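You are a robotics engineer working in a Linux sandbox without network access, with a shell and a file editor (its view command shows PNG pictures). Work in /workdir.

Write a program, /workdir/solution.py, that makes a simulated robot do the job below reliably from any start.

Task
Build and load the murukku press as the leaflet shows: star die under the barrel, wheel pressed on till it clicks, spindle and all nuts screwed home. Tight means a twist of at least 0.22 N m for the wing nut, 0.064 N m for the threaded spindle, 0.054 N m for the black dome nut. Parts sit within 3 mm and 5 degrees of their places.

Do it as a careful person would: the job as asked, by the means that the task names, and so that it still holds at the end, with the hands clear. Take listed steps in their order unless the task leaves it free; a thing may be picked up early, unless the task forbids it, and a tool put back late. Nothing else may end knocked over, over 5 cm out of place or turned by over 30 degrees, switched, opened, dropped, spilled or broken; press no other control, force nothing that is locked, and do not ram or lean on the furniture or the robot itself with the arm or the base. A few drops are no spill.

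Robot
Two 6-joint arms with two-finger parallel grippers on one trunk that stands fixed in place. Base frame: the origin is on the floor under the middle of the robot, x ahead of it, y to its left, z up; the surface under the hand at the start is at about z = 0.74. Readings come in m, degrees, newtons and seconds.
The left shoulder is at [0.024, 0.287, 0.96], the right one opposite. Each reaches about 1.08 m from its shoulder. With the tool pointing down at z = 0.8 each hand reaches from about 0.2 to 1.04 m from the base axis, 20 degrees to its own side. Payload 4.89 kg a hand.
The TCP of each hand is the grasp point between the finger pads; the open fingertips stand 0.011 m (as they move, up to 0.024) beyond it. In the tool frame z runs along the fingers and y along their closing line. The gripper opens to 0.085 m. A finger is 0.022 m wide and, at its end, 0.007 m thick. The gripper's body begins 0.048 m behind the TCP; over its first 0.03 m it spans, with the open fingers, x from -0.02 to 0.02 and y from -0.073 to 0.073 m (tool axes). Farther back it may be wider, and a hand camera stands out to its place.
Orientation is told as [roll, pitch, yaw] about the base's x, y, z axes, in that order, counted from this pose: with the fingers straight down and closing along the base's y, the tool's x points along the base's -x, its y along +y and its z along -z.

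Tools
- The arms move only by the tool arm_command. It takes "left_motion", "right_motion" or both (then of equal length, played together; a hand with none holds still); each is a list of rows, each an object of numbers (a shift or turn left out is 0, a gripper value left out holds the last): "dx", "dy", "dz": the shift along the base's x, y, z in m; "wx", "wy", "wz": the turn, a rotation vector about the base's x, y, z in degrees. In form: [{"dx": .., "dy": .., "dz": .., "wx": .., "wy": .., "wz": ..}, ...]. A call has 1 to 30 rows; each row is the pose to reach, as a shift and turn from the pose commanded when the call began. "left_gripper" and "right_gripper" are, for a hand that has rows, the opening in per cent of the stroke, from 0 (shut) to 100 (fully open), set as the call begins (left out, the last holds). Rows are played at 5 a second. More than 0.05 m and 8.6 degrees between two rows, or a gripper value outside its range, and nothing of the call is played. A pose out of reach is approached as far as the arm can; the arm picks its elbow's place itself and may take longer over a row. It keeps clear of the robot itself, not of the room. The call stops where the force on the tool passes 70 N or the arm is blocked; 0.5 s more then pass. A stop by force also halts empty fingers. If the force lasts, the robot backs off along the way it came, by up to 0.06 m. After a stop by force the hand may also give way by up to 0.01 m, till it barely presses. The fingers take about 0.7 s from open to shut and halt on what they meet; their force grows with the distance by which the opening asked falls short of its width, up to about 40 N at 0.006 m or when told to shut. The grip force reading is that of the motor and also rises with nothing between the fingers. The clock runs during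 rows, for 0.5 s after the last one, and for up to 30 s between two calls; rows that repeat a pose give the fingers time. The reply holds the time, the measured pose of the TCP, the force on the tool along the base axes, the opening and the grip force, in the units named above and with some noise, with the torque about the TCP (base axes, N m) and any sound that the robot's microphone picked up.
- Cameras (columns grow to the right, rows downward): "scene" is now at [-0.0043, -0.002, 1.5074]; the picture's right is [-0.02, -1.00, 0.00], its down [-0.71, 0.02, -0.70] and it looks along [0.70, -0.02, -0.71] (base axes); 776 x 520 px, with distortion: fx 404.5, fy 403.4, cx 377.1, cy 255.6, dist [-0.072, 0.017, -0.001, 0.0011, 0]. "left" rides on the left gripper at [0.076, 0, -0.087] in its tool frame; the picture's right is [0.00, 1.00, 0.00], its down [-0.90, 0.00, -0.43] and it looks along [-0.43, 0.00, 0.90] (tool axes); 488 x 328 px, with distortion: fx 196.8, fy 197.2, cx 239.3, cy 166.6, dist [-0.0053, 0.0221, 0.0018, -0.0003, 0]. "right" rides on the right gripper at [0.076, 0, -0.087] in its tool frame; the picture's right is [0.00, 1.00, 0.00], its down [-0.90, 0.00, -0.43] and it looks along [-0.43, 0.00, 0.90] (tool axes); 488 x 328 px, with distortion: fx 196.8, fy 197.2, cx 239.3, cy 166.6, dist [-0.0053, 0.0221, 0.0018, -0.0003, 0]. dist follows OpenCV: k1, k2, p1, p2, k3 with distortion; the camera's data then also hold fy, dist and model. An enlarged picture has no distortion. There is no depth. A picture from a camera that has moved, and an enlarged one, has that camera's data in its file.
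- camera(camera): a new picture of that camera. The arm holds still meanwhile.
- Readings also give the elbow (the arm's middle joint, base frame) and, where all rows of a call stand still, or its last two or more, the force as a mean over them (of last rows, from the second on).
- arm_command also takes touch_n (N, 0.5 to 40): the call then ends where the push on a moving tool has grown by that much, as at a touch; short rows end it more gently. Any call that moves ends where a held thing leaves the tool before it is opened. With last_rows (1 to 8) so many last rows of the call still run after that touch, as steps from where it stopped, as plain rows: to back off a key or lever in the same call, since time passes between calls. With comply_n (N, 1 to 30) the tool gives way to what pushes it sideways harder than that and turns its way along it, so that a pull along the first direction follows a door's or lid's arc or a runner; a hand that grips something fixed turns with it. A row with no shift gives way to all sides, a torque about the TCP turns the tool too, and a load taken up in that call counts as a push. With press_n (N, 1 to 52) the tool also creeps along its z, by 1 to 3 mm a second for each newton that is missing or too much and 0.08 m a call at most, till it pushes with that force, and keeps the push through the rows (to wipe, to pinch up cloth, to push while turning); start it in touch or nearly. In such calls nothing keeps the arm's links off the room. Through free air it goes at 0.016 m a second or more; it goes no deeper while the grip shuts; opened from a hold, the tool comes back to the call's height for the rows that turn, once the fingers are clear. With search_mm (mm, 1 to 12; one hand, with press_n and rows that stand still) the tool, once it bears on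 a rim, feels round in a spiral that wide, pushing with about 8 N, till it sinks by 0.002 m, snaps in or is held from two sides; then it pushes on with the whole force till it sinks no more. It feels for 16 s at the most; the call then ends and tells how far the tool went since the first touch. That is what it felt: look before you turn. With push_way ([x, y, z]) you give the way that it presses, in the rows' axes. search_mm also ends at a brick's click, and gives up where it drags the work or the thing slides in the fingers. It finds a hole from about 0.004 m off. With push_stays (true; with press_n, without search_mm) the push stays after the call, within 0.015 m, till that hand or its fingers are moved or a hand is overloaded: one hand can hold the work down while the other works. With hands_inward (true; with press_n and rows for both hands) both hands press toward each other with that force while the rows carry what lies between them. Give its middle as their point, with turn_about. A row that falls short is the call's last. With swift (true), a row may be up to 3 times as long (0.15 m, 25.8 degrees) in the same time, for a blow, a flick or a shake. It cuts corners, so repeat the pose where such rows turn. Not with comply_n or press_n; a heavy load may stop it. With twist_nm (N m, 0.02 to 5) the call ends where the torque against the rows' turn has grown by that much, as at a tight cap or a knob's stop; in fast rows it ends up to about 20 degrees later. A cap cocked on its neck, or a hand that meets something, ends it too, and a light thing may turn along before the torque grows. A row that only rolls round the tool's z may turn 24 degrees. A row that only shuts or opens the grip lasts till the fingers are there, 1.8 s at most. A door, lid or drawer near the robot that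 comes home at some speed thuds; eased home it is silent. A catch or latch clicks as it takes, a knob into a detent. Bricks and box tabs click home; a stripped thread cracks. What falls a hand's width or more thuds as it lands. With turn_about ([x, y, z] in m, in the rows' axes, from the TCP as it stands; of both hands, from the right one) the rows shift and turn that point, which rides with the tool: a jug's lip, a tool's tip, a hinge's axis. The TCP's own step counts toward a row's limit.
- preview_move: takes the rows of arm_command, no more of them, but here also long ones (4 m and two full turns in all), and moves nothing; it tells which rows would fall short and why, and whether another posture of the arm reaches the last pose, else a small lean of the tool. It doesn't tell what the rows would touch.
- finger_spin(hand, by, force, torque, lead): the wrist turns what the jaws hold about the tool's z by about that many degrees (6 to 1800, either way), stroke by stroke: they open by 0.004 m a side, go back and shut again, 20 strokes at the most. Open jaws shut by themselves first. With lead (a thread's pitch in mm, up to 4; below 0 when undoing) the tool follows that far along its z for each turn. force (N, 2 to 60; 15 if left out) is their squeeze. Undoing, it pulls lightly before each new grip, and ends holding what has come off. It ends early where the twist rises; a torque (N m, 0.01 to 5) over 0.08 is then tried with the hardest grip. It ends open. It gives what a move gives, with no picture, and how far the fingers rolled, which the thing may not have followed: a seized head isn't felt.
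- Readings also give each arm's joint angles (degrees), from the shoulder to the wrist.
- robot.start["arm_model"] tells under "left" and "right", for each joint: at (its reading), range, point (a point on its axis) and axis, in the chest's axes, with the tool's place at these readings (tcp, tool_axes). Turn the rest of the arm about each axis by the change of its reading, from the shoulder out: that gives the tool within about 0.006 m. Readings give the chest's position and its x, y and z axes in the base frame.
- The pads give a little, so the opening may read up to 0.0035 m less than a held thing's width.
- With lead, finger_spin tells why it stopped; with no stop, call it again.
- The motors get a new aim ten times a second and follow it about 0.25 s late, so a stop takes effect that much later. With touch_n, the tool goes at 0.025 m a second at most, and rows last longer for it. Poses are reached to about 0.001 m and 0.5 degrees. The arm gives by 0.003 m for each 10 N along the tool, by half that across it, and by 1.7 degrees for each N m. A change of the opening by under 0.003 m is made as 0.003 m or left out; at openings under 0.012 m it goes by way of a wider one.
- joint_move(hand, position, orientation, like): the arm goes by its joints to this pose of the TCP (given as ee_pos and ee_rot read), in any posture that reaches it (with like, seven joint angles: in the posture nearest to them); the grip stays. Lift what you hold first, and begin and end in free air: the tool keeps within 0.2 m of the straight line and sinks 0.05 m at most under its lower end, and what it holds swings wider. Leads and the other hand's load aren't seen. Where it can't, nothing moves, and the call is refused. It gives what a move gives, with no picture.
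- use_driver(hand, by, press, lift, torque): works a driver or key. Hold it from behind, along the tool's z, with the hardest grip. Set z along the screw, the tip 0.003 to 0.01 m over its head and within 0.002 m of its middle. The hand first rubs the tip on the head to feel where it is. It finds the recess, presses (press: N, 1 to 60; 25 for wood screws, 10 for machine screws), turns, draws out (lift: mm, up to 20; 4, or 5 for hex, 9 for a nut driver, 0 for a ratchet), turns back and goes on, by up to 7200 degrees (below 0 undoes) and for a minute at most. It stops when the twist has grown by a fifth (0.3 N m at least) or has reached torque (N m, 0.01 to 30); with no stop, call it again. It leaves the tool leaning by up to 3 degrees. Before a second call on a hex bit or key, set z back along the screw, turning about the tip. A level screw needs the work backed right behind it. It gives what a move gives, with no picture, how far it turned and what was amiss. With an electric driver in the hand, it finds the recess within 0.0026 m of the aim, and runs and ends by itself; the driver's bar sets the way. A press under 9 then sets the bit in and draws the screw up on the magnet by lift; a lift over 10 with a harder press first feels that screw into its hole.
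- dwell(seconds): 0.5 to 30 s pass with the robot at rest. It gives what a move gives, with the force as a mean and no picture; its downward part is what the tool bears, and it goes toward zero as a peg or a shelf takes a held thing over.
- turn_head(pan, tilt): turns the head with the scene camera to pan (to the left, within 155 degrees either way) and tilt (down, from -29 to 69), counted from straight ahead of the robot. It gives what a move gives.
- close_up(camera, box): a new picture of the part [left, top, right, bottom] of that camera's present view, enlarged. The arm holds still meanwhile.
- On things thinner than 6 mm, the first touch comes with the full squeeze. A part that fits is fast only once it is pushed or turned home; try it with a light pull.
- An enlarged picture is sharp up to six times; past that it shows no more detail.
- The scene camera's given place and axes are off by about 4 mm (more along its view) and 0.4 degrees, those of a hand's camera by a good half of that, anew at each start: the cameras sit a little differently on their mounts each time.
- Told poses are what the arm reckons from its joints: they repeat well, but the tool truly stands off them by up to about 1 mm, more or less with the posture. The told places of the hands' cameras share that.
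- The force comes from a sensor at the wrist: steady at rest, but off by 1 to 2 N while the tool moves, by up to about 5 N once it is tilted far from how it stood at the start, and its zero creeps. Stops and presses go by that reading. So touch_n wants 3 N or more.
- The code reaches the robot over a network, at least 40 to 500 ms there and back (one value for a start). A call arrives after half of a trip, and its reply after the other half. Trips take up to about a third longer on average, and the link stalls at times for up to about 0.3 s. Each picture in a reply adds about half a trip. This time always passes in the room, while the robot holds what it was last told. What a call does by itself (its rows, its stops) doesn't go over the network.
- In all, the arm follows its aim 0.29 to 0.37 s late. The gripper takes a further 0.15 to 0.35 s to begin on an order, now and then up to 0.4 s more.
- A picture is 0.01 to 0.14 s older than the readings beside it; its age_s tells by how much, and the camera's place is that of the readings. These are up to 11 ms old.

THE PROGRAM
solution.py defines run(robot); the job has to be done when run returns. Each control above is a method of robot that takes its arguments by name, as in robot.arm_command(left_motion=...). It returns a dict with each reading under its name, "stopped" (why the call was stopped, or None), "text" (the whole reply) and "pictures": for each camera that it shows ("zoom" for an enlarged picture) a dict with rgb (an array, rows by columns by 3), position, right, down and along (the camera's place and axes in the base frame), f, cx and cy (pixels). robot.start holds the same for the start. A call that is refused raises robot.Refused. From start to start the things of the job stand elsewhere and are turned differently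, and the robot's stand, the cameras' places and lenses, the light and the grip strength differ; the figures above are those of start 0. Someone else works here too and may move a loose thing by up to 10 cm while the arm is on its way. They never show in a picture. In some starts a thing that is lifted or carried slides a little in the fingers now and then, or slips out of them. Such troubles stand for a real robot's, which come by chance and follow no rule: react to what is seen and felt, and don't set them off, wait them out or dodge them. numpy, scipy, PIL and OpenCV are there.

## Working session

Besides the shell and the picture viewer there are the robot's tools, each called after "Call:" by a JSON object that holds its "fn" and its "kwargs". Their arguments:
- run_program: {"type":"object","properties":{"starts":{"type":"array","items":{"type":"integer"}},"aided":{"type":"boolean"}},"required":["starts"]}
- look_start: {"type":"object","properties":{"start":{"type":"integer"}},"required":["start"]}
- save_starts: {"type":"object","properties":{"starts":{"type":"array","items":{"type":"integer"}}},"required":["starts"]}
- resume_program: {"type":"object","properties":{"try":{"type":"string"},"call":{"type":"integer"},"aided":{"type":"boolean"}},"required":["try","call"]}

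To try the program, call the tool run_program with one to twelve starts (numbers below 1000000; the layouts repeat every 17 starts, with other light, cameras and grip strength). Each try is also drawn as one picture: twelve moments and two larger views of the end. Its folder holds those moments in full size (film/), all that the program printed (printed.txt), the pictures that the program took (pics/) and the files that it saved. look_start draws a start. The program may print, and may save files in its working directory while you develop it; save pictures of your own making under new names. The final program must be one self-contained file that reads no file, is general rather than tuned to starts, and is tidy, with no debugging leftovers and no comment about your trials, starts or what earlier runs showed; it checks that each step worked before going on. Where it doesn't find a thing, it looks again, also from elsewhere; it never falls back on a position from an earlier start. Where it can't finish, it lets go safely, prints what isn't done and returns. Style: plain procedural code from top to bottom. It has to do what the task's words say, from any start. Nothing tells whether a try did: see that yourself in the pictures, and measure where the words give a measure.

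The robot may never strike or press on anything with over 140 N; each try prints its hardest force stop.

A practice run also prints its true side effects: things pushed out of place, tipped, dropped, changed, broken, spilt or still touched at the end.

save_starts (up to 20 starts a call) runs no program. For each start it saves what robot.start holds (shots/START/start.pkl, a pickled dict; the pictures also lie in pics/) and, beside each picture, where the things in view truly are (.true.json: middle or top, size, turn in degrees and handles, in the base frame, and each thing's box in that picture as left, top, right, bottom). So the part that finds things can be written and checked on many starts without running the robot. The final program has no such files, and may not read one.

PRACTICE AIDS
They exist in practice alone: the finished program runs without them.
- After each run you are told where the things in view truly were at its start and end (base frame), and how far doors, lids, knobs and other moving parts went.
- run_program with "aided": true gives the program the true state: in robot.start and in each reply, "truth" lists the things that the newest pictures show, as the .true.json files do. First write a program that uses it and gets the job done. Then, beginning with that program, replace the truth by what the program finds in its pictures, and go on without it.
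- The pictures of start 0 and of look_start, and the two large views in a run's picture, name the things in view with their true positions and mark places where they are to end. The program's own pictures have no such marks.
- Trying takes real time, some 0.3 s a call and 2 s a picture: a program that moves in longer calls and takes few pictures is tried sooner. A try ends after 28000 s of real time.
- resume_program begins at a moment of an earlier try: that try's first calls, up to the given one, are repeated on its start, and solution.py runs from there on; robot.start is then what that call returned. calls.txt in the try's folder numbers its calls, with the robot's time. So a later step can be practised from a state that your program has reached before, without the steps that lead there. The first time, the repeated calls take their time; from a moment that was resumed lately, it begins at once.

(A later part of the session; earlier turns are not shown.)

```bash
cd /workdir && cat src/h_handle.py
```

```text
# ---------------------------------------------------------------- planning grasps

ANY_TILT, SMALL_TILT = range(0, 181, 5), range(0, 31, 5)
BACK_OFF, SHORT_BACK_OFF, RELEASE_GAP = 45 * MM, 22 * MM, 7 * MM


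def seat(pose, yaws=ALL_ROUND, entry=0, drop=0, slack=1.5, tilts=SMALL_TILT, grips=None, way_in=None, thread=None,
         back_off=BACK_OFF):
    """A place for a part. It comes by the points of way_in, is guided over the last entry mm and is let go
    drop mm above the place, or up to slack mm higher; tilts are the allowed angles between the fingers and its axis."""
    return SimpleNamespace(pose=pose, yaws=yaws, entry=entry * MM, drop=drop * MM, slack=slack * MM, tilts=tilts,
                           grips=grips, thread=thread, back_off=back_off,
                           way_in=MM * np.array(way_in or [(0, 0, entry + 35), (0, 0, entry + 7)]))


def grasps(part, place):
    """(cost, tool pose on the part, width, bite), cheapest first."""
    found = []
    for (rank, (point, width, bite, sides)), tilt in itertools.product(enumerate(part.grips[:place.grips]), place.tilts):
        for way, aside, side in itertools.product(SIDES[:1 + (tilt > 0)], (0, 4, -4)[:1 + 2 * (tilt > 0)], sides):
            grasp = shift(*MM * np.array(point)) @ turn(Z, side) @ turn(Y, way * tilt) @ DOWN
            found.append((tilt / 25 + 0.5 * rank + abs(aside) / 20,
                          grasp @ shift(aside * MM, 0, bite * MM - fingertip(width * MM)), width * MM, bite * MM))
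    return sorted(found, key=lambda choice: choice[0])


def pinch(points):
    """Where pads that end at z = 0 and close along y meet these points: the lowest and highest y, and how far
    from square they bear; None if that won't hold."""
    outside = np.hypot(np.maximum(np.abs(points[:, 0]) - 5.5 * MM, 0), np.maximum(points[:, 2] + 5.5 * MM, 0)) - 5.5 * MM
    near, wider = points[outside < -1.5 * MM], points[outside < 1.5 * MM]
    if not len(near) or not 6 * MM < np.ptp(near[:, 1]) < 65 * MM:
        return None
    low, high = near[:, 1].min(), near[:, 1].max()
    one, other = (near[np.abs(near[:, 1] - side) < 0.4 * MM][:, ::2] for side in (low, high))
    skew = np.linalg.norm(np.max([one.min(0) - other.max(0), other.min(0) - one.max(0), (0, 0)], 0)) / (high - low)
    slope = max(low - wider[:, 1].min(), wider[:, 1].max() - high) / (3 * MM)
    return (low, high, skew + slope) if skew + slope < 0.3 else None


def rough_grasps(part, pose):
    """Grasps across the part just as it lies, which do for moving it to a better place."""
    points, found = apply(pose, part.cloud), []
    for yaw, lean, cant in itertools.product(range(0, 360, 10), (0, 20, -20, 40, -40), (0, 15, -15, 30, -30)):
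        frame = shift(*apply(pose, part.middle)) @ turn(Z, yaw) @ turn(X, cant) @ turn(Y, lean) @ DOWN
        local = apply(inverse(frame), points)
        for aside, bite in itertools.product(MM * np.array([0, 5, -5, 10, -10]), MM * np.array([6, 3, 0])):
            if contact := pinch(local - (aside, 0, bite)):
                low, high, skew = contact
                grasp = inverse(pose) @ frame @ shift(aside, (low + high) / 2, bite - fingertip(high - low))
                found.append((6 * skew + (abs(lean) + abs(cant)) / 60 + (abs(aside) - bite) / (10 * MM), grasp, high - low, 0))
    return sorted(found, key=lambda choice: choice[0])


def awkwardness(cell, tree, hand, stations):
    """How ill the arm suits these (tool, width) pairs; infinite if one of them won't do."""
    joints = [joints_for(hand, tool) for tool, _ in stations]
    if any(q is None for q in joints):
        return np.inf
    room = AMPLE
    for tool, width in stations:
        room = min(room, clearance(cell, tree, hand, tool, width))
        if room < 0:
            return np.inf
    return (0.6 * max(1 - room / (5 * MM), 0) + max(1 - min(q[2] for q in joints) / 25, 0)
            + max(joints[0][4] - 138, 0) / 8 + 0.3 * (joints[0][5] / 170) ** 4 + 0.5 * (angle(stations[0][0][:3, 2], -Z) / 45) ** 2)


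def taking(cell, tree, hand, thing, tool, width, opening):
    """The awkwardness of reaching for a part and lifting it."""
    back = BACK_OFF if thing.lift else SHORT_BACK_OFF
    stations = [(tool, width)] + [(tool @ shift(z=-share * back), opening) for share in (0, 0.3, 0.6, 1)]
    return awkwardness(cell, tree, hand, stations + [(shift(z=thing.lift) @ tool, width)])


def leaving(cell, tree, hand, place, tool, width):
    """The awkwardness of bringing a part to its seat, turning it there if it screws, and drawing back."""
    last = shift(z=place.drop - (place.thread.length if place.thread else 0)) @ tool
    stations = [(last, width)] + [(shift(*step) @ tool, width) for step in place.way_in]
    stations += [(last @ shift(z=-back), width + RELEASE_GAP) for back in np.linspace(0, place.back_off, 3)]
    stations += [(turned_about(shift(*place.way_in[-1]) @ tool, place.pose[:3, 3], place.pose[:3, 2], degrees), width)
                 for degrees in (-65, 65) if place.thread]
    return awkwardness(cell, tree, hand, stations)


def open_goals(cell, thing, seats, without=()):
    """The (seat, pose) pairs to which no loose part bars the way."""
    clouds = [apply(other.pose, KINDS[other.name].cloud) for other in cell.things
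              if not other.fitted and not any(other is spared for spared in (thing, *without))]
    tree = cKDTree(np.concatenate(clouds + [np.zeros((1, 3))]))
    goals = [(place, place.pose @ turn(Z, yaw)) for place in seats for yaw in place.yaws]
    return [(place, goal) for place, goal in goals if all(
        tree.query(apply(goal, KINDS[thing.name].sparse) + step, distance_upper_bound=5 * MM)[0].min() > 4 * MM
        for step in [*between(place.way_in[0], place.way_in[-1] * (1, 1, 0) + place.way_in[0] * Z, 15 * MM),
                     place.way_in[-1]])]


def failures(cell, tool):
    """How often a grasp much like this one has gone wrong."""
    return sum(np.linalg.norm(tool[:3, 3] - other[:3, 3]) < 15 * MM and np.abs(np.diag(tool.T @ other)[:3]).min() > 0.9
               for other in cell.failed)


def plan_move(cell, thing, seats, without=(), rough=False):
    """The best hand, grasp and seat for taking the part straight to one of the seats, or None."""
    part, tree, goals = KINDS[thing.name], obstacles(cell, [thing, *without]), open_goals(cell, thing, seats, without)
    own, known, best = cKDTree(part.cloud), {}, SimpleNamespace(cost=np.inf)

    def passes(grasp, opening):
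        points = np.concatenate([apply(frame, FINGER_POINTS) for frame in finger_frames(opening)] + [BODY_POINTS])
        return all(own.query(apply(grasp @ shift(z=-back * MM), points), distance_upper_bound=2 * MM)[0].min() > 1.6 * MM
                   for back in (0, 12, 24))

    if not goals:
        return None
    for cost, grasp, width, bite in rough_grasps(part, thing.pose) if rough else grasps(part, seats[0]):
        tool = thing.pose @ grasp
        if cost >= best.cost:
            break
        ends = [(place, goal) for place, goal in goals if goal[2] @ grasp[:, 2] < -0.4] if tool[2, 2] < -0.4 else []
        for hand, gap in itertools.product(HANDS if ends else (), (14 * MM, RELEASE_GAP)):
            so_far = cost + 0.4 * (gap == RELEASE_GAP) + 2 * failures(cell, tool)
            so_far += taking(cell, tree, hand, thing, tool, width, width + gap) if so_far < best.cost else 0
            for place, goal in ends if so_far < best.cost and passes(grasp, width + RELEASE_GAP) else ():
                key = (hand, id(place), width, tuple(np.round(goal @ grasp, 4).flat))
                if key not in known:
                    known[key] = leaving(cell, tree, hand, place, goal @ grasp, width)
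                total = so_far + known[key]
                total += 0.1 * np.linalg.norm(turn_between(tool, goal @ grasp)) / 180 if total < best.cost else 0
                if total < best.cost:
                    best = SimpleNamespace(cost=total, thing=thing, hand=hand, grasp=grasp, width=width, bite=bite,
                                           opening=width + gap, place=place, goal=goal, aloft=False, lost=False, way_out=[])
    return best if best.cost < np.inf else None


# ---------------------------------------------------------------- picking and placing

def view_of_part(cell, hand, thing, size):
    part = KINDS[thing.name]
    view = photo(cell, hand, around(middle_of(thing), part.radius + size))
    return view | {"blocks": view["blocks"] + scenery(cell, thing)}


def mean_squeeze(cell, hand):
    return np.mean([cell.robot.dwell(seconds=0.5)[hand + "_grasp_force"] for _ in range(6)])


def pick(cell, plan):
    """Goes to the part, makes sure that it is still there, grips it and lifts it."""
    thing, hand, part = plan.thing, plan.hand, KINDS[plan.thing.name]
    cell.failed.append(thing.pose @ plan.grasp)
    travel(cell, hand, thing.pose @ plan.grasp @ shift(z=-BACK_OFF), plan.opening)
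    views = prepared([view_of_part(cell, hand, thing, 10 * MM)], part, middle_of(thing))
    pose, _, share = locate(views, part.shape, [thing.pose], grid(4, 4, 0, 0.5), 0.5 * MM, 1, (1.5, 1.5, 0.1, 0.1, 0.1, 1))
    if share < part.clear - 0.1:
        raise Trouble(f"the {thing.name} isn't where it was")
    thing.pose = pose
    tool = pose @ plan.grasp
    slide(cell, hand, tool @ shift(z=-0.7 * BACK_OFF), tool, step=5 * MM, touch_n=5)
    if np.linalg.norm(tool_of(cell, hand)[:3, 3] - tool[:3, 3]) > 2 * MM:
        slide(cell, hand, tool, step=3 * MM, touch_n=5)
    if np.linalg.norm(tool_of(cell, hand)[:3, 3] - tool[:3, 3]) > 2.5 * MM:
        slide(cell, hand, tool @ shift(z=-BACK_OFF))
        raise Trouble(f"the fingers met something on their way to the {thing.name}")
    if plan.bite < 0:
        slide(cell, hand, tool @ shift(z=7.5 * MM), step=0.7 * MM, touch_n=3)
    off = inverse(tool) @ tool_of(cell, hand)
    plan.grasp = plan.grasp @ shift(off[0, 3], 0, off[2, 3]) @ turn(Y, turn_between(np.eye(4), off)[1])
    set_width(cell, hand, plan.width - part.give if part.give else 0)
    cell.held = plan
    check_grip(cell)
    if part.give and mean_squeeze(cell, hand) < 1:
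        raise Trouble(f"the grip on the {thing.name} is too slack")
    thing.pose = held_pose(cell)
    plan.looks = view_of_part(cell, hand, thing, 18 * MM), thing.pose
    plan.aloft = True
    slide(cell, hand, shift(z=thing.lift) @ tool, step=8 * MM)
    check_grip(cell)
    cell.failed.pop()


def held_pose(cell):
    return tool_of(cell, cell.held.hand) @ inverse(cell.held.grasp)


def holds_something(cell):
    hand = cell.held.hand
    return not cell.held.lost and width_of(cell, hand) > 1.5 * MM and cell.now[hand + "_grasp_force"] > 0.35


def check_grip(cell):
    plan = cell.held
    surplus = width_of(cell, plan.hand) - plan.width + KINDS[plan.thing.name].give
    if not holds_something(cell) or not -5 * MM < surplus < 3 * MM:
        raise Trouble(f"the fingers don't hold the {plan.thing.name}")


def has_slid(cell, view):
    """Whether the held part has moved in the hand's picture since it was gripped."""
    before, pose = cell.held.looks
    point, reach = pose[:3, 3], 15
    scale = max(0.3 * MM / pixel_size(before, point), 1)
    part, fingers = (cv2.dilate(covered(before, blocks), disc(before, point, 2.5 * MM))
                     for blocks in ([(KINDS[cell.held.thing.name].shape, pose)], before["blocks"][:2]))
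    zoom = view["f"] / before["f"]
    tone = cv2.warpAffine(view["tone"], np.c_[zoom * np.eye(2), view["centre"] - zoom * before["centre"]],
                          part.shape[::-1], flags=cv2.WARP_INVERSE_MAP | cv2.INTER_LINEAR, borderMode=cv2.BORDER_REPLICATE)
    old, new = edge_field(before, scale), edge_field(before | {"tone": tone}, scale)
    old *= cv2.resize(np.float32(part > fingers), old.shape[1::-1])[..., None]
    match = cv2.matchTemplate(np.pad(new, ((reach, reach), (reach, reach), (0, 0))), old, cv2.TM_CCORR)
    moved = np.linalg.norm(np.array(np.unravel_index(match.argmax(), match.shape)) - reach)
    L(f'slid {moved * scale * pixel_size(before, point) / MM:.1f} {match.max() / np.sum(old * old):.2f} {match[reach, reach] / np.sum(old * old):.2f}')
    return moved * scale * pixel_size(before, point) > MM and match.max() > 1.15 * match[reach, reach]


def sight(cell):
    """One picture shows whether the part has slid in the fingers, and how far the press is off its noted place."""
    plan = cell.held
    plan.thing.pose = held_pose(cell)
    view = view_of_part(cell, plan.hand, plan.thing, 18 * MM)
    if has_slid(cell, view):
        raise Trouble(f"the {plan.thing.name} has slid in the fingers")
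    view["blocks"].append((KINDS[plan.thing.name].shape, plan.thing.pose))
    x, _ = refine(lambda x: [(view | {"eye": shift(*-x * MM) @ view["eye"]}, *item) for item in the_press(cell)],
                  (1, 1, 0.4), (8, 6, 4, 3, 2))
    L('base off',x)
    return x * MM


def height_over(cell, goal):
    """How high the held part is above this pose."""
    return held_pose(cell)[2, 3] - goal[2, 3]


def sink(cell, goal, depth, force):
    """Lowers the held part straight down to depth above the goal; whether it got there."""
    hand, enough = cell.held.hand, max(depth, 0) + cell.held.place.slack
    if height_over(cell, goal) > enough:
        slide(cell, hand, shift(z=depth - height_over(cell, goal)) @ cell.aim[hand], step=4 * MM, touch_n=force)
        check_grip(cell)
    return height_over(cell, goal) <= enough


def feel_way_in(cell, goal, depth):
    """The held part has landed on a rim. The hand feels round for the hole; the spindle, which would swing
    in the fingers, is lifted and tried again close by."""
    hand = cell.held.hand
    if cell.held.thing.name != "spindle":
        play(cell, hand, [cell.aim[hand]] * 3, press_n=8, search_mm=5, push_way=[0, 0, -1])
        return sink(cell, goal, depth, 10)
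    landed = cell.aim[hand]
    across = turn(Z, heading(landed[:3, 1]))[:3, :3]
    for spot in ((0, 2.2), (0, -2.2), (2, 0), (-2, 0), (0, 4.4), (0, -4.4), (2, 3), (2, -3), (-2, -3), (-2, 3)):
        aside = MM * across @ (*spot, 0)
        slide(cell, hand, shift(z=4 * MM) @ cell.aim[hand], shift(*aside + 3 * MM * Z) @ landed)
        if sink(cell, goal, depth, 4):
            slide(cell, hand, shift(*-aside) @ cell.aim[hand], step=MM)
            return True
    return False


def lower(cell, goal):
    """Lowers the held part into its place."""
    hand, place = cell.held.hand, cell.held.place
    end = place.drop or -place.slack
    inside = max(place.entry - 5 * MM - place.slack, end)
    slide(cell, hand, shift(z=inside) @ goal @ cell.held.grasp, step=3 * MM, touch_n=4)
    check_grip(cell)
    for depth, force in ((inside, 4), (end, 8)):
        if not (sink(cell, goal, depth, force) or place.entry and feel_way_in(cell, goal, depth)):
            raise Trouble(f"the {cell.held.thing.name} doesn't go in")


def let_go(cell):
    plan = cell.held
    set_width(cell, plan.hand, max(plan.width, width_of(cell, plan.hand)) + RELEASE_GAP)
    cell.held = None
    slide(cell, plan.hand, cell.aim[plan.hand] @ shift(z=-plan.place.back_off))


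def bring(cell):
    """Carries the held part to just before its place, and gives the place as the hand's camera sees it."""
    plan = cell.held
    travel(cell, plan.hand, shift(*plan.place.way_in[0]) @ plan.goal @ plan.grasp)
    check_grip(cell)
    goal = shift(*sight(cell)) @ plan.goal
    way_in = [shift(*step) @ goal @ plan.grasp for step in plan.place.way_in]
    plan.way_out = way_in[::-1]
    if slide(cell, plan.hand, *way_in, step=8 * MM, touch_n=12):
        raise Trouble(f"the {plan.thing.name} was stopped on its way in")
    return goal


def note_place(plan):
    """Notes that the part is where the plan takes it."""
    plan.thing.pose, plan.thing.placed = plan.goal, True
    plan.thing.lift = max(LIFT, plan.place.entry + 15 * MM)


def put(cell):
    lower(cell, bring(cell))
    note_place(cell.held)
    let_go(cell)


def set_down(cell):
    """Lowers the held part onto a clear place till it touches."""
    plan = cell.held
    travel(cell, plan.hand, shift(*plan.place.way_in[0]) @ plan.goal @ plan.grasp)
    for _ in range(3):
        if height_over(cell, plan.goal) > 1.5 * MM:
            slide(cell, plan.hand, shift(z=-1.5 * MM) @ plan.goal @ plan.grasp, step=4 * MM, touch_n=4)
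    note_place(plan)
    let_go(cell)


def seated(cell, thing):
    """Whether the part is seen to be where it was put. An empty barrel has the dough's outline, but shows brass;
    a die that rests on the rim of its ring leans but little."""
    part, wanted, views = KINDS[thing.name], thing.pose, views_of(cell, thing)
    pose, _, share = locate(views, part.shape, [wanted], grid(4, 4, 4, 0.7), 0.7 * MM, 1, (2, 2, 2, 3, 3, 3))
    off = apply(pose, part.middle) - middle_of(thing)
    L('seated?', thing.name, f'share {share:.2f} colour {colour_share(views, part, pose):.2f} brass {colour_share(views, part, pose, "brass"):.2f}', off/MM, f'{angle(pose[:3, 2], Z):.1f}')
    if share < 0.48 or thing.name == "dough" and colour_share(views, part, pose, "brass") > 0.6:
        return False
    thing.pose = pose
    if thing.name == "steel die":
        read_slots(views, thing)
        if thing.slotted and abs(wrap(heading(thing.pose[:3, 0]) - heading(wanted[:3, 0]), 180)) > 4.5:
            return False
    if np.linalg.norm(off[:2]) > 3.2 * MM or off[2] > 2.5 * MM or angle(pose[:3, 2], Z) > (2.2 if part.shape is DIE else 4.5):
        return False
    thing.pose = shift(*off[:2]) @ wanted
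    return True
```

```bash
cd /workdir && cat src/g_look.py src/c_parts.py
```

```text
# ---------------------------------------------------------------- looking

HAND_PICTURE = {"f": 197.0, "centre": np.array([239.3, 166.6]), "rgb": np.zeros((328, 488, 0))}


def box_round(view, points):
    """The part of the view, in its proportions, that shows these points."""
    size = np.array(view["rgb"].shape[1::-1]) - 1
    pixels = np.clip(project(view, points), 0, size)
    half = size / 2 * np.clip(np.max(np.ptp(pixels, axis=0) / size), 1 / 6, 1)
    middle = np.clip((pixels.min(0) + pixels.max(0)) / 2, half, size - half)
    return [int(round(value)) for value in (*(middle - half), *(middle + half))]


def gripper_blocks(tool, width):
    return [(FINGER, tool @ frame) for frame in finger_frames(width)]


def photo(cell, hand, points, without=None):
    """An enlarged picture of the points from the hand's camera."""
    tool = tool_of(cell, hand)
    frame = box_round(HAND_PICTURE | {"eye": tool @ CAMERA @ cell.lens[hand]}, points)
    picture = cell.robot.close_up(camera=hand, box=frame)["pictures"]["zoom"]
    return make_view(picture, cell.lens[hand], gripper_blocks(tool, width_of(cell, hand))) | {"hand": hand}


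def around(point, size):
    return point + size * unit(grid(1, 1, 1, 1))


def calibrate(cell, hand):
    """Finds roughly how the camera sits on its mount, from where it sees the open finger pads."""
    if width_of(cell, hand) < STROKE - MM:
        set_width(cell, hand, STROKE)
    tool = tool_of(cell, hand)
    views = [photo(cell, hand, around(apply(tool, MM * np.array([5, side * 46, -8])), 27 * MM)) | {"blocks": []}
             for side in SIDES]
    guesses = [tool @ shift(z=z * MM) for z in range(-6, 7, 2)]
    seen, _, share = locate(views, PAD_EDGES, guesses, grid(7, 6, 1, 0.5), 0.4 * MM, 5, (2, 2, 3, 0.2, 0.2, 0.2),
                            CAMERA)
    if share < 0.6:
        raise Trouble(f"the {hand} camera doesn't show its fingers")
    cell.lens[hand] = inverse(views[0]["eye"]) @ tool @ inverse(seen) @ views[0]["eye"]
    return [(view | {"eye": view["eye"] @ cell.lens[hand]}, PAD_EDGES, tool) for view in views]


def adjust(cell, pads, views):
    """Fits the base's pose and both cameras' mounts together to the pictures of the pads and of the base."""
    def corrected(view, x):
        return view | {"eye": view["eye"] @ nudge(x[6:12] if view["hand"] == "left" else x[12:])}

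    def scenes(x):
        return [(corrected(view, x), *rest) for view, *rest in pads + [(view, BASE, cell.base @ nudge(x)) for view in views]]

    x, _ = refine(scenes, (4, 4, 4, 0.1, 0.1, 0.5) + (2, 2, 2, 0.4, 0.4, 0.4) * 2, (8, 6, 4, 3, 3, 2, 2, 2))
    cell.base = cell.base @ nudge(x)
    cell.lens = {"left": cell.lens["left"] @ nudge(x[6:12]), "right": cell.lens["right"] @ nudge(x[12:])}
    note_fixtures(cell)
    return [corrected(view, x) for view in views]


def scene_view(cell, points=None):
    picture = cell.robot.camera(camera="scene")["pictures"]["scene"]
    if points is not None:
        picture = cell.robot.close_up(camera="scene", box=box_round(make_view(picture), points))["pictures"]["zoom"]
    return make_view(picture)


def find_base(cell, mat_height):
    """The green base and the leaflet's stand, as the head sees them."""
    view = scene_view(cell, [(x, y, mat_height) for x in (0.5, 1.1) for y in (-0.55, 0.55)])
    _, _, stats, middles = cv2.connectedComponentsWithStats(colour_mask(view, "green").astype(np.uint8))
    for patch in np.argsort(-stats[1:, 4])[:4] + 1:
        point = at_height(view, middles[patch], mat_height + 20 * MM) - 20 * MM * Z
        guesses = [shift(*point) @ turn(Z, yaw) for yaw in range(-45, 46, 5)]
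        base, _, share = locate([view], BASE, guesses, grid(30, 30, 0, 2), 2 * MM, 3, (5, 5, 1, 0.1, 0.1, 4))
        if share > 0.45:
            cell.base = base
            view = scene_view(cell, apply(base, [(0.1, -0.5, 0), (0.1, 0.6, 0), (0.45, 0.6, 0.3)]))
            guesses = [base @ shift(0.2, y, -0.009) @ turn(Z, yaw) @ turn(Y, 32)
                       for y in (-0.25, 0, 0.25) for yaw in range(-30, 31, 5)]
            cell.leaflet = locate([view], LEAFLET, guesses, grid(100, 140, 0, 5), 5 * MM, 6, (10, 10, 0.1, 0.1, 3, 5))[0]
            return True
    return False


def note_fixtures(cell):
    cell.fixed = np.r_[apply(cell.base, surface(BASE + HOLDERS, 2 * MM)), apply(cell.leaflet, surface(LEAFLET_ROOM, 7 * MM))]


def take_bearings(cell):
    for pan in (None, 0, 25, -25):
        if pan is not None:
            cell.now = cell.robot.turn_head(pan=pan, tilt=45)
        if find_base(cell, TABLE_HEIGHT + BOARD_THICKNESS):
            return note_fixtures(cell)
    raise Trouble("the base of the press isn't to be seen")


def survey(cell, back=0.135, height=0.33, stations=(0.42, 0.14)):
    """Both hands fly over the board; gives their pictures."""
    views = []
    for hand, side in zip(HANDS, SIDES):
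        for y in side * np.array(stations):
            spot = apply(cell.base, (-back, y, height))
            poses = (moved_to(turn(Y, -lean) @ DOWN, spot) for lean in range(4, 50, 4))
            travel(cell, hand, next(pose for pose in poses if joints_for(hand, pose) is not None), STROKE)
            for ends in ((-0.28, -0.04), (-0.1, 0.2)):
                views.append(photo(cell, hand, apply(cell.base, [(x, y + dy, 0) for x in ends for dy in (-0.2, 0.2)])))
    return views


def viewpoints(cell, hand, points, without, yaw):
    """Two poses from which the hand's camera sees the points well, and from different sides."""
    middle, tree, blocks = points.mean(0), obstacles(cell), scenery(cell, without)
    choices = []
    for slant, side in [(8, 180)] + list(itertools.product((22, 38), (180, 140, 220, 100, 260, 50, 310))):
        way = (turn(Z, side) @ turn(Y, slant))[:3, 2]
        shown = np.mean(in_sight(blocks, points, middle + 0.3 * way))
        for distance, lean in itertools.product((0.23, 0.28, 0.34, 0.42), (-10, 0, 10, 20, 30)):
            tool = turn(Y, -lean) @ turn(Z, yaw) @ DOWN
            tool = moved_to(tool, middle + distance * way - (tool @ CAMERA)[:3, 3])
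            u, v = project(HAND_PICTURE | {"eye": tool @ CAMERA}, middle)
            if (80 < u < 400 and 55 < v < 190 and joints_for(hand, tool) is not None
                    and clearance(cell, tree, hand, tool, STROKE) > 12 * MM):
                choices.append((shown - 1.5 * distance - 0.001 * abs(side - 180), way, tool))
                break
    pairs = [(a[0] + b[0] + 0.02 * min(angle(a[1], b[1]), 32), a[2], b[2]) for a, b in itertools.combinations(choices, 2)]
    if not pairs:
        raise Trouble("there is no place to look from")
    here = tool_of(cell, hand)[:3, 3]
    return sorted(max(pairs, key=lambda pair: pair[0])[1:], key=lambda tool: np.linalg.norm(tool[:3, 3] - here))


def nearer_hand(cell, point):
    """The hand on the point's side; near the middle, the one that is at work."""
    busy = [hand for hand in HANDS if np.linalg.norm(tool_of(cell, hand)[:3, 3] - PARKED[hand][:3, 3]) > 0.02]
    return busy[0] if busy and abs(point[1]) < 0.08 else HANDS[int(point[1] < 0)]


def two_views(cell, points, size, without=None, hand=None, yaw=0):
    middle = points.mean(0)
    hand, views = hand or nearer_hand(cell, middle), []
    for tool in viewpoints(cell, hand, points, without, yaw):
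        travel(cell, hand, tool, STROKE)
        view = photo(cell, hand, around(middle, size))
        views.append(view | {"blocks": view["blocks"] + scenery(cell, without)})
    return views


def views_of(cell, thing, margin=14 * MM):
    part = KINDS[thing.name]
    points = apply(thing.pose, part.sparse[::len(part.sparse) // 40])
    return prepared(two_views(cell, points, 1.15 * part.radius + margin, thing), part, middle_of(thing))


def read_slots(views, die):
    """Notes whether a steel die has slots rather than holes, and lays its y axis along them."""
    span = MM * np.arange(-16, 16.1, 0.25)
    floor = apply(die.pose, np.dstack([*np.meshgrid(span, span), np.full((len(span),) * 2, 3 * MM)]))
    view = max(views, key=lambda view: unit(view["eye"][:3, 3] - die.pose[:3, 3]) @ die.pose[:3, 2])
    gy, gx = np.gradient(sample(view["tone"], project(view, floor)).mean(2))
    inside = np.hypot(*np.meshgrid(span, span)) < 16 * MM
    grain = np.sum((gx + 1j * gy)[inside] ** 2) / np.sum((gx ** 2 + gy ** 2)[inside])
    die.slotted = abs(grain) > 0.5
    die.pose = die.pose @ turn(Z, np.degrees(np.angle(grain)) / 2)


def read_tab(views, pan):
    """The pan is nearly square: its black tab tells which way round it lies."""
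    shape = KINDS[pan.name].shape
    poses = [locate(views, shape, [pan.pose @ turn(Z, yaw)], grid(3, 3, 2, 1), MM, 1, (2, 2, 1, 1, 1, 2))[0]
             for yaw in (0, 90, 180, 270)]
    pan.pose = max(poses, key=lambda pose: agreement(views, shape[1:2], pose)[0])


def read_ends(views, thing, expected):
    """Tells which way up a die or the barrel is (the barrel's foot is chamfered outside and its mouth inside);
    the way that is expected counts for a little."""
    part = KINDS[thing.name]
    ways = [locate(views, part.shape, [pose], grid(3, 3, 3, 0.5), 0.5 * MM, 1, (2, 2, 2, 1, 1, 1))
            for pose in (thing.pose, flipped(part, thing.pose))]
    thing.pose = max(ways, key=lambda fit: fit[1] + 20 * fit[0][:3, 2] @ expected)[0]


def possible(cell, views, thing, pose):
    """Whether the part could be at this pose: in no other's place, sunk in nothing, well in sight and of its colour."""
    part, points = KINDS[thing.name], apply(pose, KINDS[thing.name].sparse) + 4.5 * MM * Z
    twins = [middle_of(other) for other in cell.things if other.name == thing.name and other is not thing]
    free = in_sight(the_press(cell), points, points + 0.1 * MM) & (points[:, 2] > ground(cell, points))
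    shown = max(np.mean(in_sight(view["blocks"], points, view["eye"][:3, 3]) & in_picture(view, points)) for view in views)
    return (all(np.linalg.norm(twin - apply(pose, part.middle)) > 5 * MM for twin in twins) and free.mean() > 0.83
            and shown > 0.45 and (pose[2, 2] > 0 or thing.name != "catch pan") and colour_share(views, part, pose) > 0.3 * part.fill)


def fit_tumbled(cell, views, thing):
    """The best fit of a part that may lie any way round and on anything: (pose, score, share), or None."""
    part, clean = KINDS[thing.name], [unexplained(view) for view in views]
    grain = max(part.radius / MM / 15, 1.5)
    rough = [pose for rise in (-14 * MM, 14 * MM) for pose in fits(
        clean, part.shape, tumbled_poses(cell, part, middle_of(thing) + rise * Z), grid(30, 30, 14, grain), grain * MM, 4)]
    turns = np.array([turned_about(np.eye(4), part.middle, axis / MM) for axis in grid(14, 14, 7 * bool(part.spin), 7)])
    fine = [locate(clean, part.shape, pose @ turns, grain * grid(3, 3, 4, 0.5), grain * MM / 2.5, 2)
            for pose in rough + [flipped(part, pose) for pose in rough]]
    for pose, _, _ in sorted(fine, key=lambda fit: -fit[1]):
        if possible(cell, views, thing, pose):
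            return locate(views, part.shape, pose @ turns, grid(2, 2, 2, 0.5), 0.6 * MM, 3)
    return None


def inspect(cell, thing, fallen=False):
    """Measures a loose part from close by; False if it isn't where it was thought to be."""
    part, views = KINDS[thing.name], views_of(cell, thing, (14 + 16 * fallen) * MM)
    guesses, expected = resting_poses(cell, part, middle_of(thing), 6) + [thing.pose], thing.pose[:3, 2] * thing.placed
    pose, _, share = locate(views, part.shape, guesses, grid(10, 10, 2, 1), MM, 8, (3, 3, 0.7, 2, 2, 5))
    share *= possible(cell, views, thing, pose)
    if fallen or share < part.clear + 0.1:
        other = fit_tumbled(cell, views, thing)
        pose, _, share = other if other and other[2] > max(share + 0.04, part.clear + 0.08) else (pose, None, share)
    if share < part.clear:
        return False
    thing.pose = flipped(part, pose) if part.either_way and pose[:3, 2] @ (Z - 0.3 * X) < 0 else pose
    if thing.name == "catch pan":
        read_tab(views, thing)
    if thing.name == "barrel" or part.shape is DIE:
        read_ends(views, thing, expected)
    level = settled(cell, part, thing.pose)
    thing.level = level is not None
    if thing.level:
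        pose = locate(views, part.shape, [level], grid(4, 4, 1, 0.5), 0.6 * MM, 1, (2, 2, 0.5, 0.01, 0.01, 2))[0]
        thing.pose = moved_to(pose, (*pose[:2, 3], (level[2, 3] + pose[2, 3]) / 2))
    if thing.name == "steel die":
        read_slots(views, thing)
    return True


def search_board(cell, name, **flight):
    spot_parts(cell, survey(cell, **flight))


def search_press(cell, name):
    """Looks for a part that has fallen on the press: it is where its colour shows from all sides."""
    part = KINDS[name]
    points, votes = apply(cell.base @ shift(z=0.09), grid(88, 176, 88, 4)), 0
    alike = [(KINDS[thing.name].shape, thing.pose) for thing in cell.things if KINDS[thing.name].colour == part.colour]
    alike += [(STUDS, cell.base)] * (part.colour == "steel") + [(LEAFLET, cell.leaflet)]
    for hand in HANDS:
        for view in two_views(cell, apply(cell.base, MM * circle(60, DECK_TOP + 5, 12)), 0.15, hand=hand):
            known = cv2.dilate(covered(view, alike + view["blocks"][:2]), disc(view, points.mean(0), 5 * MM))
            mask = cv2.GaussianBlur(np.float32(colour_mask(view, part.colour) > known), (0, 0),
                                    0.4 * part.radius / pixel_size(view, points.mean(0)))
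            votes += np.sqrt(sample(np.pad(mask, 1), project(view, points.reshape(45, -1, 3)) + 1)).ravel()
    votes *= np.minimum(obstacles(cell).query(points)[0], points[:, 2] - cell.base[2, 3]) < part.radius + 4 * MM
    for _ in range(3):
        point = points[np.argmax(votes)]
        votes[np.linalg.norm(points - point, axis=1) < part.radius + 10 * MM] = 0
        thing = loose(name, shift(*point - part.middle))
        L('press', rel(shift(*point)))
        if inspect(cell, thing, fallen=True):
            return cell.things.insert(0, thing)


def find(cell, name):
    """A loose part of this kind, freshly measured. One that isn't in its place is searched for."""
    searches = [(search_board, {}), (search_press, {}),
                (search_board, {"back": 0.04, "height": 0.31, "stations": (0.5, 0.27, 0.04)}),
                (search_board, {"back": 0.24, "height": 0.3, "stations": (0.33, 0.05)})]
    cell.mistaken = []
    for _ in range(25):
        while missing(cell, name) and searches:
            search, flight = searches.pop(0)
            search(cell, name, **flight)
        thing = next((thing for thing in cell.things if thing.name == name and not thing.fitted), None)
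        if thing is None:
            break
        before = middle_of(thing)
        if not inspect(cell, thing):
            forget(cell, thing)
            cell.mistaken.append((name, before))
        elif np.linalg.norm(middle_of(thing) - before) < 14 * MM:
            return thing
    raise DeadEnd(f"the {name} isn't to be found")


def measure_base(cell, views, offsets, grain):
    """Corrects the base's pose; the leaflet's, which shares its error, goes with it."""
    base, _, share = locate(views, BASE, [cell.base], offsets, grain, 1, (4, 4, 4, 0.1, 0.1, 1))
    if share < 0.36:
        raise Trouble("the base of the press doesn't show clearly")
    cell.base, cell.leaflet = base, shift(*(base - cell.base)[:3, 3]) @ cell.leaflet
    note_fixtures(cell)


def get_ready(cell):
    """Measures the cameras, the base and all the parts that can be seen."""
    pads = []
    for hand in HANDS:
        pads += calibrate(cell, hand)
        follow(cell, hand, rows_along(tool_of(cell, hand), [leg(hand, tool_of(cell, hand), PARKED[hand])]))
    take_bearings(cell)
    wide, close = survey(cell), []
    measure_base(cell, wide, grid(54, 42, 9, 1.5), 1.3 * MM)
    for hand, yaw in (("right", 0), ("right", -110), ("left", 0), ("left", 110)):
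        views = two_views(cell, apply(cell.base, MM * circle(40, DECK_TOP + 5, 12)), 0.1, hand=hand, yaw=yaw)
        close += [view | {"blocks": view["blocks"][:2]} for view in views]
    measure_base(cell, close, grid(6, 6, 7, 1), MM)
    spot_parts(cell, adjust(cell, pads, wide + close)[:len(wide)])

# ---------------------------------------------------------------- the kit (mm; origin under the base's middle)

SIDES = (1, -1)
STUD_Y, SIDE_RING_Y, PLATE_TOP, DECK_TOP, STUD_TOP = 58, 115.5, 7.9, 52, 160.2
STUDS = [ring(0, 3.8, DECK_TOP, STUD_TOP, y=side * STUD_Y) for side in SIDES]
BASE = [box(-55.3, 55.3, -150.7, 150.7, 0, PLATE_TOP), box(-36, 36, -72, 72, 41.5, DECK_TOP),
        box(-36, 36, 54, 72, PLATE_TOP, 41.5), box(-36, 36, -72, -54, PLATE_TOP, 41.5),
        box(50.4, 56.4, -39.5, 39.5, PLATE_TOP, 18.8), ring(29.65, 33, DECK_TOP, 55.7),
        marks([(0, 0, 20.6, DECK_TOP)]),
        *[ring(29, 32.8, PLATE_TOP, 11, y=side * SIDE_RING_Y) for side in SIDES],
        *STUDS]

BOARD_LOW, BOARD_HIGH, BOARD_THICKNESS = MM * np.array([-230, -430]), MM * np.array([110, 430]), 12 * MM
AREA_LOW, AREA_HIGH = MM * np.array([-250, -540]), MM * np.array([260, 540])
TABLE_HEIGHT = 0.74
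HOLDERS = [ring(6.5, 14.3, 0, 28.3, 53.7, -365),
           *[ring(0, 3, 0, 8, x, y) for x, y in ((-100, -200), (-100, -275), (-176, -270))],
           *[ring(0, radius, 0, top, x, y) for x, radius, top in ((-20, 6, 10), (-20, 3.3, 15), (60, 3, 20))
             for y in (-210, -265)],
           *[box(-60, -20, y - 4, y + 4, 0, 10) for y in (255, 335)]]
LEAFLET, LEAFLET_ROOM = [box(0, 1, -214, 214, 0, 306)], [box(-10, 10, -250, 250, -15, 325)]

DIE = [ring(25.7, 27.95, 1.3, 12), ring(0, 26.65, 0, 3), marks([(0, 0, 25, 3)])]
WING = [(7.5, 2.6), (15.9, 7.1), (18.25, 16.6), (17.1, 18.9), (12.8, 19.7), (10.6, 18.9), (7, 12)]
PAN_RIM = np.c_[rounded(49.7, 51.6, 9), np.full(16, 12.6)]


def kind(shape, colour, grips, count=1, spin=0, rests=(0, 90, 180), homes=(), fill=0.9, ridged=False, give=0, clear=0.45,
         either_way=False):
    """A kind of part, standing on its origin as it does in the press.

    A grip is (point between the pads, width, how far the fingertips reach past it, closing directions).
    spin is the turn after which the part looks the same (0: round), rests are the tilts it can lie at,
    and homes the places of its holders on the board."""
    cloud, sparse = (np.r_[points, points[points[:, 2] < points[:, 2].min() + 1e-6] * (0.95, 0.95, 0)]
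                     for points in (surface(shape, 2 * MM), surface(shape, 4 * MM)))
    hull = ConvexHull(np.concatenate([loop for solid in shape for loop in solid.get("loops", ())] + [cloud[cloud[:, 2] == 0]]))
    return SimpleNamespace(shape=shape, colour=colour, grips=grips, count=count, spin=spin, rests=rests, homes=homes,
                           lying=next((tilt for tilt in rests if 80 < tilt < 120), None),
                           fill=fill, ridged=ridged, clear=clear, either_way=either_way, give=give * MM, cloud=cloud, faces=hull.equations,
                           sparse=np.r_[sparse, hull.points[hull.vertices]],
                           middle=(cloud.min(0) + cloud.max(0)) / 2, radius=np.ptp(cloud, axis=0).max() / 2)


ALL_ROUND = range(0, 360, 15)
DIE_GRIPS = [((0, 0, 9), 56, 4, ALL_ROUND), ((0, 0, 4.5), 56, 3, ALL_ROUND)]
KINDS = {
    "catch pan": kind([marks(lines=list(zip(PAN_RIM, np.roll(PAN_RIM, 1, 0)))), box(-58, -50.2, -16, 16, 9.6, 30),
                       unseen(prism(rounded(49, 51, 9), 0, 12))], "steel",
                      [((-54, 0, 23), 8, 7.5, (90, 270))], spin=360, rests=(0,)),
    "steel die": kind(DIE, "steel", DIE_GRIPS, count=2, rests=(0, 180)),
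    "star die": kind(DIE, "brass", DIE_GRIPS, rests=(0, 180), fill=0.7),
    "barrel": kind([ring(22.2, 24.55, 1.2, 62), ring(21.45, 23.35, 0, 61.4)], "brass",
                   [((0, 0, z), 49, 10, ALL_ROUND) for z in (50, 36, 20)], rests=(0, 90), fill=0.6),
    "dough": kind(smooth([ring(0, 17.4, 0, 2.8, top=19.5), ring(0, 19.5, 2.8, 33.2),
                          ring(0, 19.5, 33.2, 36, top=17.4)]), "dough", [((0, 0, 26), 39, 7, ALL_ROUND)],
                  rests=(0, 90), fill=0.75, give=4, clear=0.35, either_way=True),
    "piston": kind([ring(0, 21.2, 1.5, 10), ring(0, 9, 10, 36)], "steel", [((0, 0, 31), 18, 4.5, ALL_ROUND)],
                   rests=(0, 115, 180)),
    "sleeve": kind([ring(4.5, 7.95, 0.8, 84)], "steel", [((0, 0, z), 16, 9, ALL_ROUND) for z in (72, 52)], count=2,
                   rests=(0, 90), homes=[(60, -210, 0), (60, -265, 0)], fill=0.25, either_way=True),
    "bridge": kind([box(-15, 15, -72.8, 72.8, 0, 12), ring(6.1, 13.5, 12, 22),
                    marks([(0, side * STUD_Y, 4.3, 12) for side in SIDES])], "green",
                   [((0, 0, 7), 30, 5, (90, 270)), ((0, 0, 18), 27, 4, ALL_ROUND)], spin=180,
                   homes=[(-40, 295, 10)]),
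    "washer": kind([ring(4.8, 9.95, 0.4, 2.4)], "steel", [((0, 0, 1.2), 20, -2, ALL_ROUND)], count=2, rests=(0,),
                   homes=[(-20, -210, 10), (-20, -265, 10)], either_way=True),
    "wing nut": kind([ring(4.4, 8.3, 0, 12), *[prism(WING, -1.7, 1.7, turn(Z, a) @ turn(X, 90), False)
                                               for a in (0, 180)]], "brass",
                     [((0, 0, 6), 16.5, 3.5, (0, 180)), ((0, 0, 15.5), 36.5, 4.5, (90, 270))], count=2, spin=180,
                     fill=0.55),
    "spindle": kind([ring(0, 4.3, 1.2, 59), ring(0, 12.4, 59, 71.5), ring(0, 4.2, 71.5, 89), ring(0, 2.5, 89, 97),
                     unseen(ring(0, 5, 1.2, 59))], "steel", [((0, 0, 65.3), 25.5, 5, ALL_ROUND)],
                    rests=(69, 76, 83, 90, 97, 104), fill=0.75, ridged=True, clear=0.3),
    "wheel": kind([ring(30.8, 38.9, 1.3, 8), ring(5.1, 11, 1.3, 18),
                   *[box(10, 32, -4.1, 4.1, 2.4, 7, turn(Z, a)) for a in (0, 120, 240)]], "red",
                  [((0, 0, 13.5), 22, 3.5, ALL_ROUND), ((0, 0, 4.5), 77.8, 4, ALL_ROUND)], spin=120, rests=(0, 165),
                  fill=0.55),
    "dome nut": kind([ring(0, 10.9, 0.6, 12.6), ring(0, 10.9, 12.6, 17.1, top=7), marks([(0, 0, 4.5, 0.6)])], "black",
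                     [((0, 0, z), 22, bite, ALL_ROUND) for z, bite in ((7.5, 4.5), (9.5, 3.5), (4, 3.5))], fill=0.45),
}


# ---------------------------------------------------------------- the gripper (mm, tool frame)

STROKE = 85.3 * MM
CAMERA = shift(0.0755, 0, -0.0874) @ turn(Y, -25.48) @ turn(Z, 90)
PAD_EDGES = [marks(lines=[line for s in SIDES for line in (
    ((11, s * 43.85, -26.4), (11, s * 43.85, 5)), ((11, s * 48.94, -26.4), (11, s * 48.94, 5)),
    ((11, s * 43.85, -26.4), (11, s * 48.94, -26.4)), ((-11, s * 42.48, -20.4), (-11, s * 42.48, 5)),
    ((-5, s * 42.48, 11), (5, s * 42.48, 11)), ((10.04, s * 43.85, 8.85), (10.04, s * 48.94, 8.85)))])]
FINGER = [prism(rounded(11, 18.75, 5.5) - (0, 18.75), -6.4, 0, turn(X, 90)), box(-8, 8, 0, 12.5, -45, -6.5),
          box(-14, 14, -2, 33, -62, -44)]
BODY = [box(-20, 20, -76, 76, -95, -48), ring(0, 38, -170, -95), box(-56, -32, -15, 15, -125, -82),
        box(62, 98, -15, 15, -118, -81), box(35, 70, -15, 15, -128, -100)]
FINGER_POINTS = np.r_[surface(FINGER[:2], 3.5 * MM), surface(FINGER[2:], 7 * MM)]
BODY_POINTS = surface(BODY, 12 * MM)


def fingertip(width):
    """How far the fingertips stand beyond the TCP at this opening."""
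    return MM * (np.sqrt(57.15 ** 2 - (width / MM / 2 - 4.9) ** 2) - 31.9)


def finger_frames(width):
    return [turn(Z, a) @ shift(0, width / 2, fingertip(width)) for a in (0, 180)]
```

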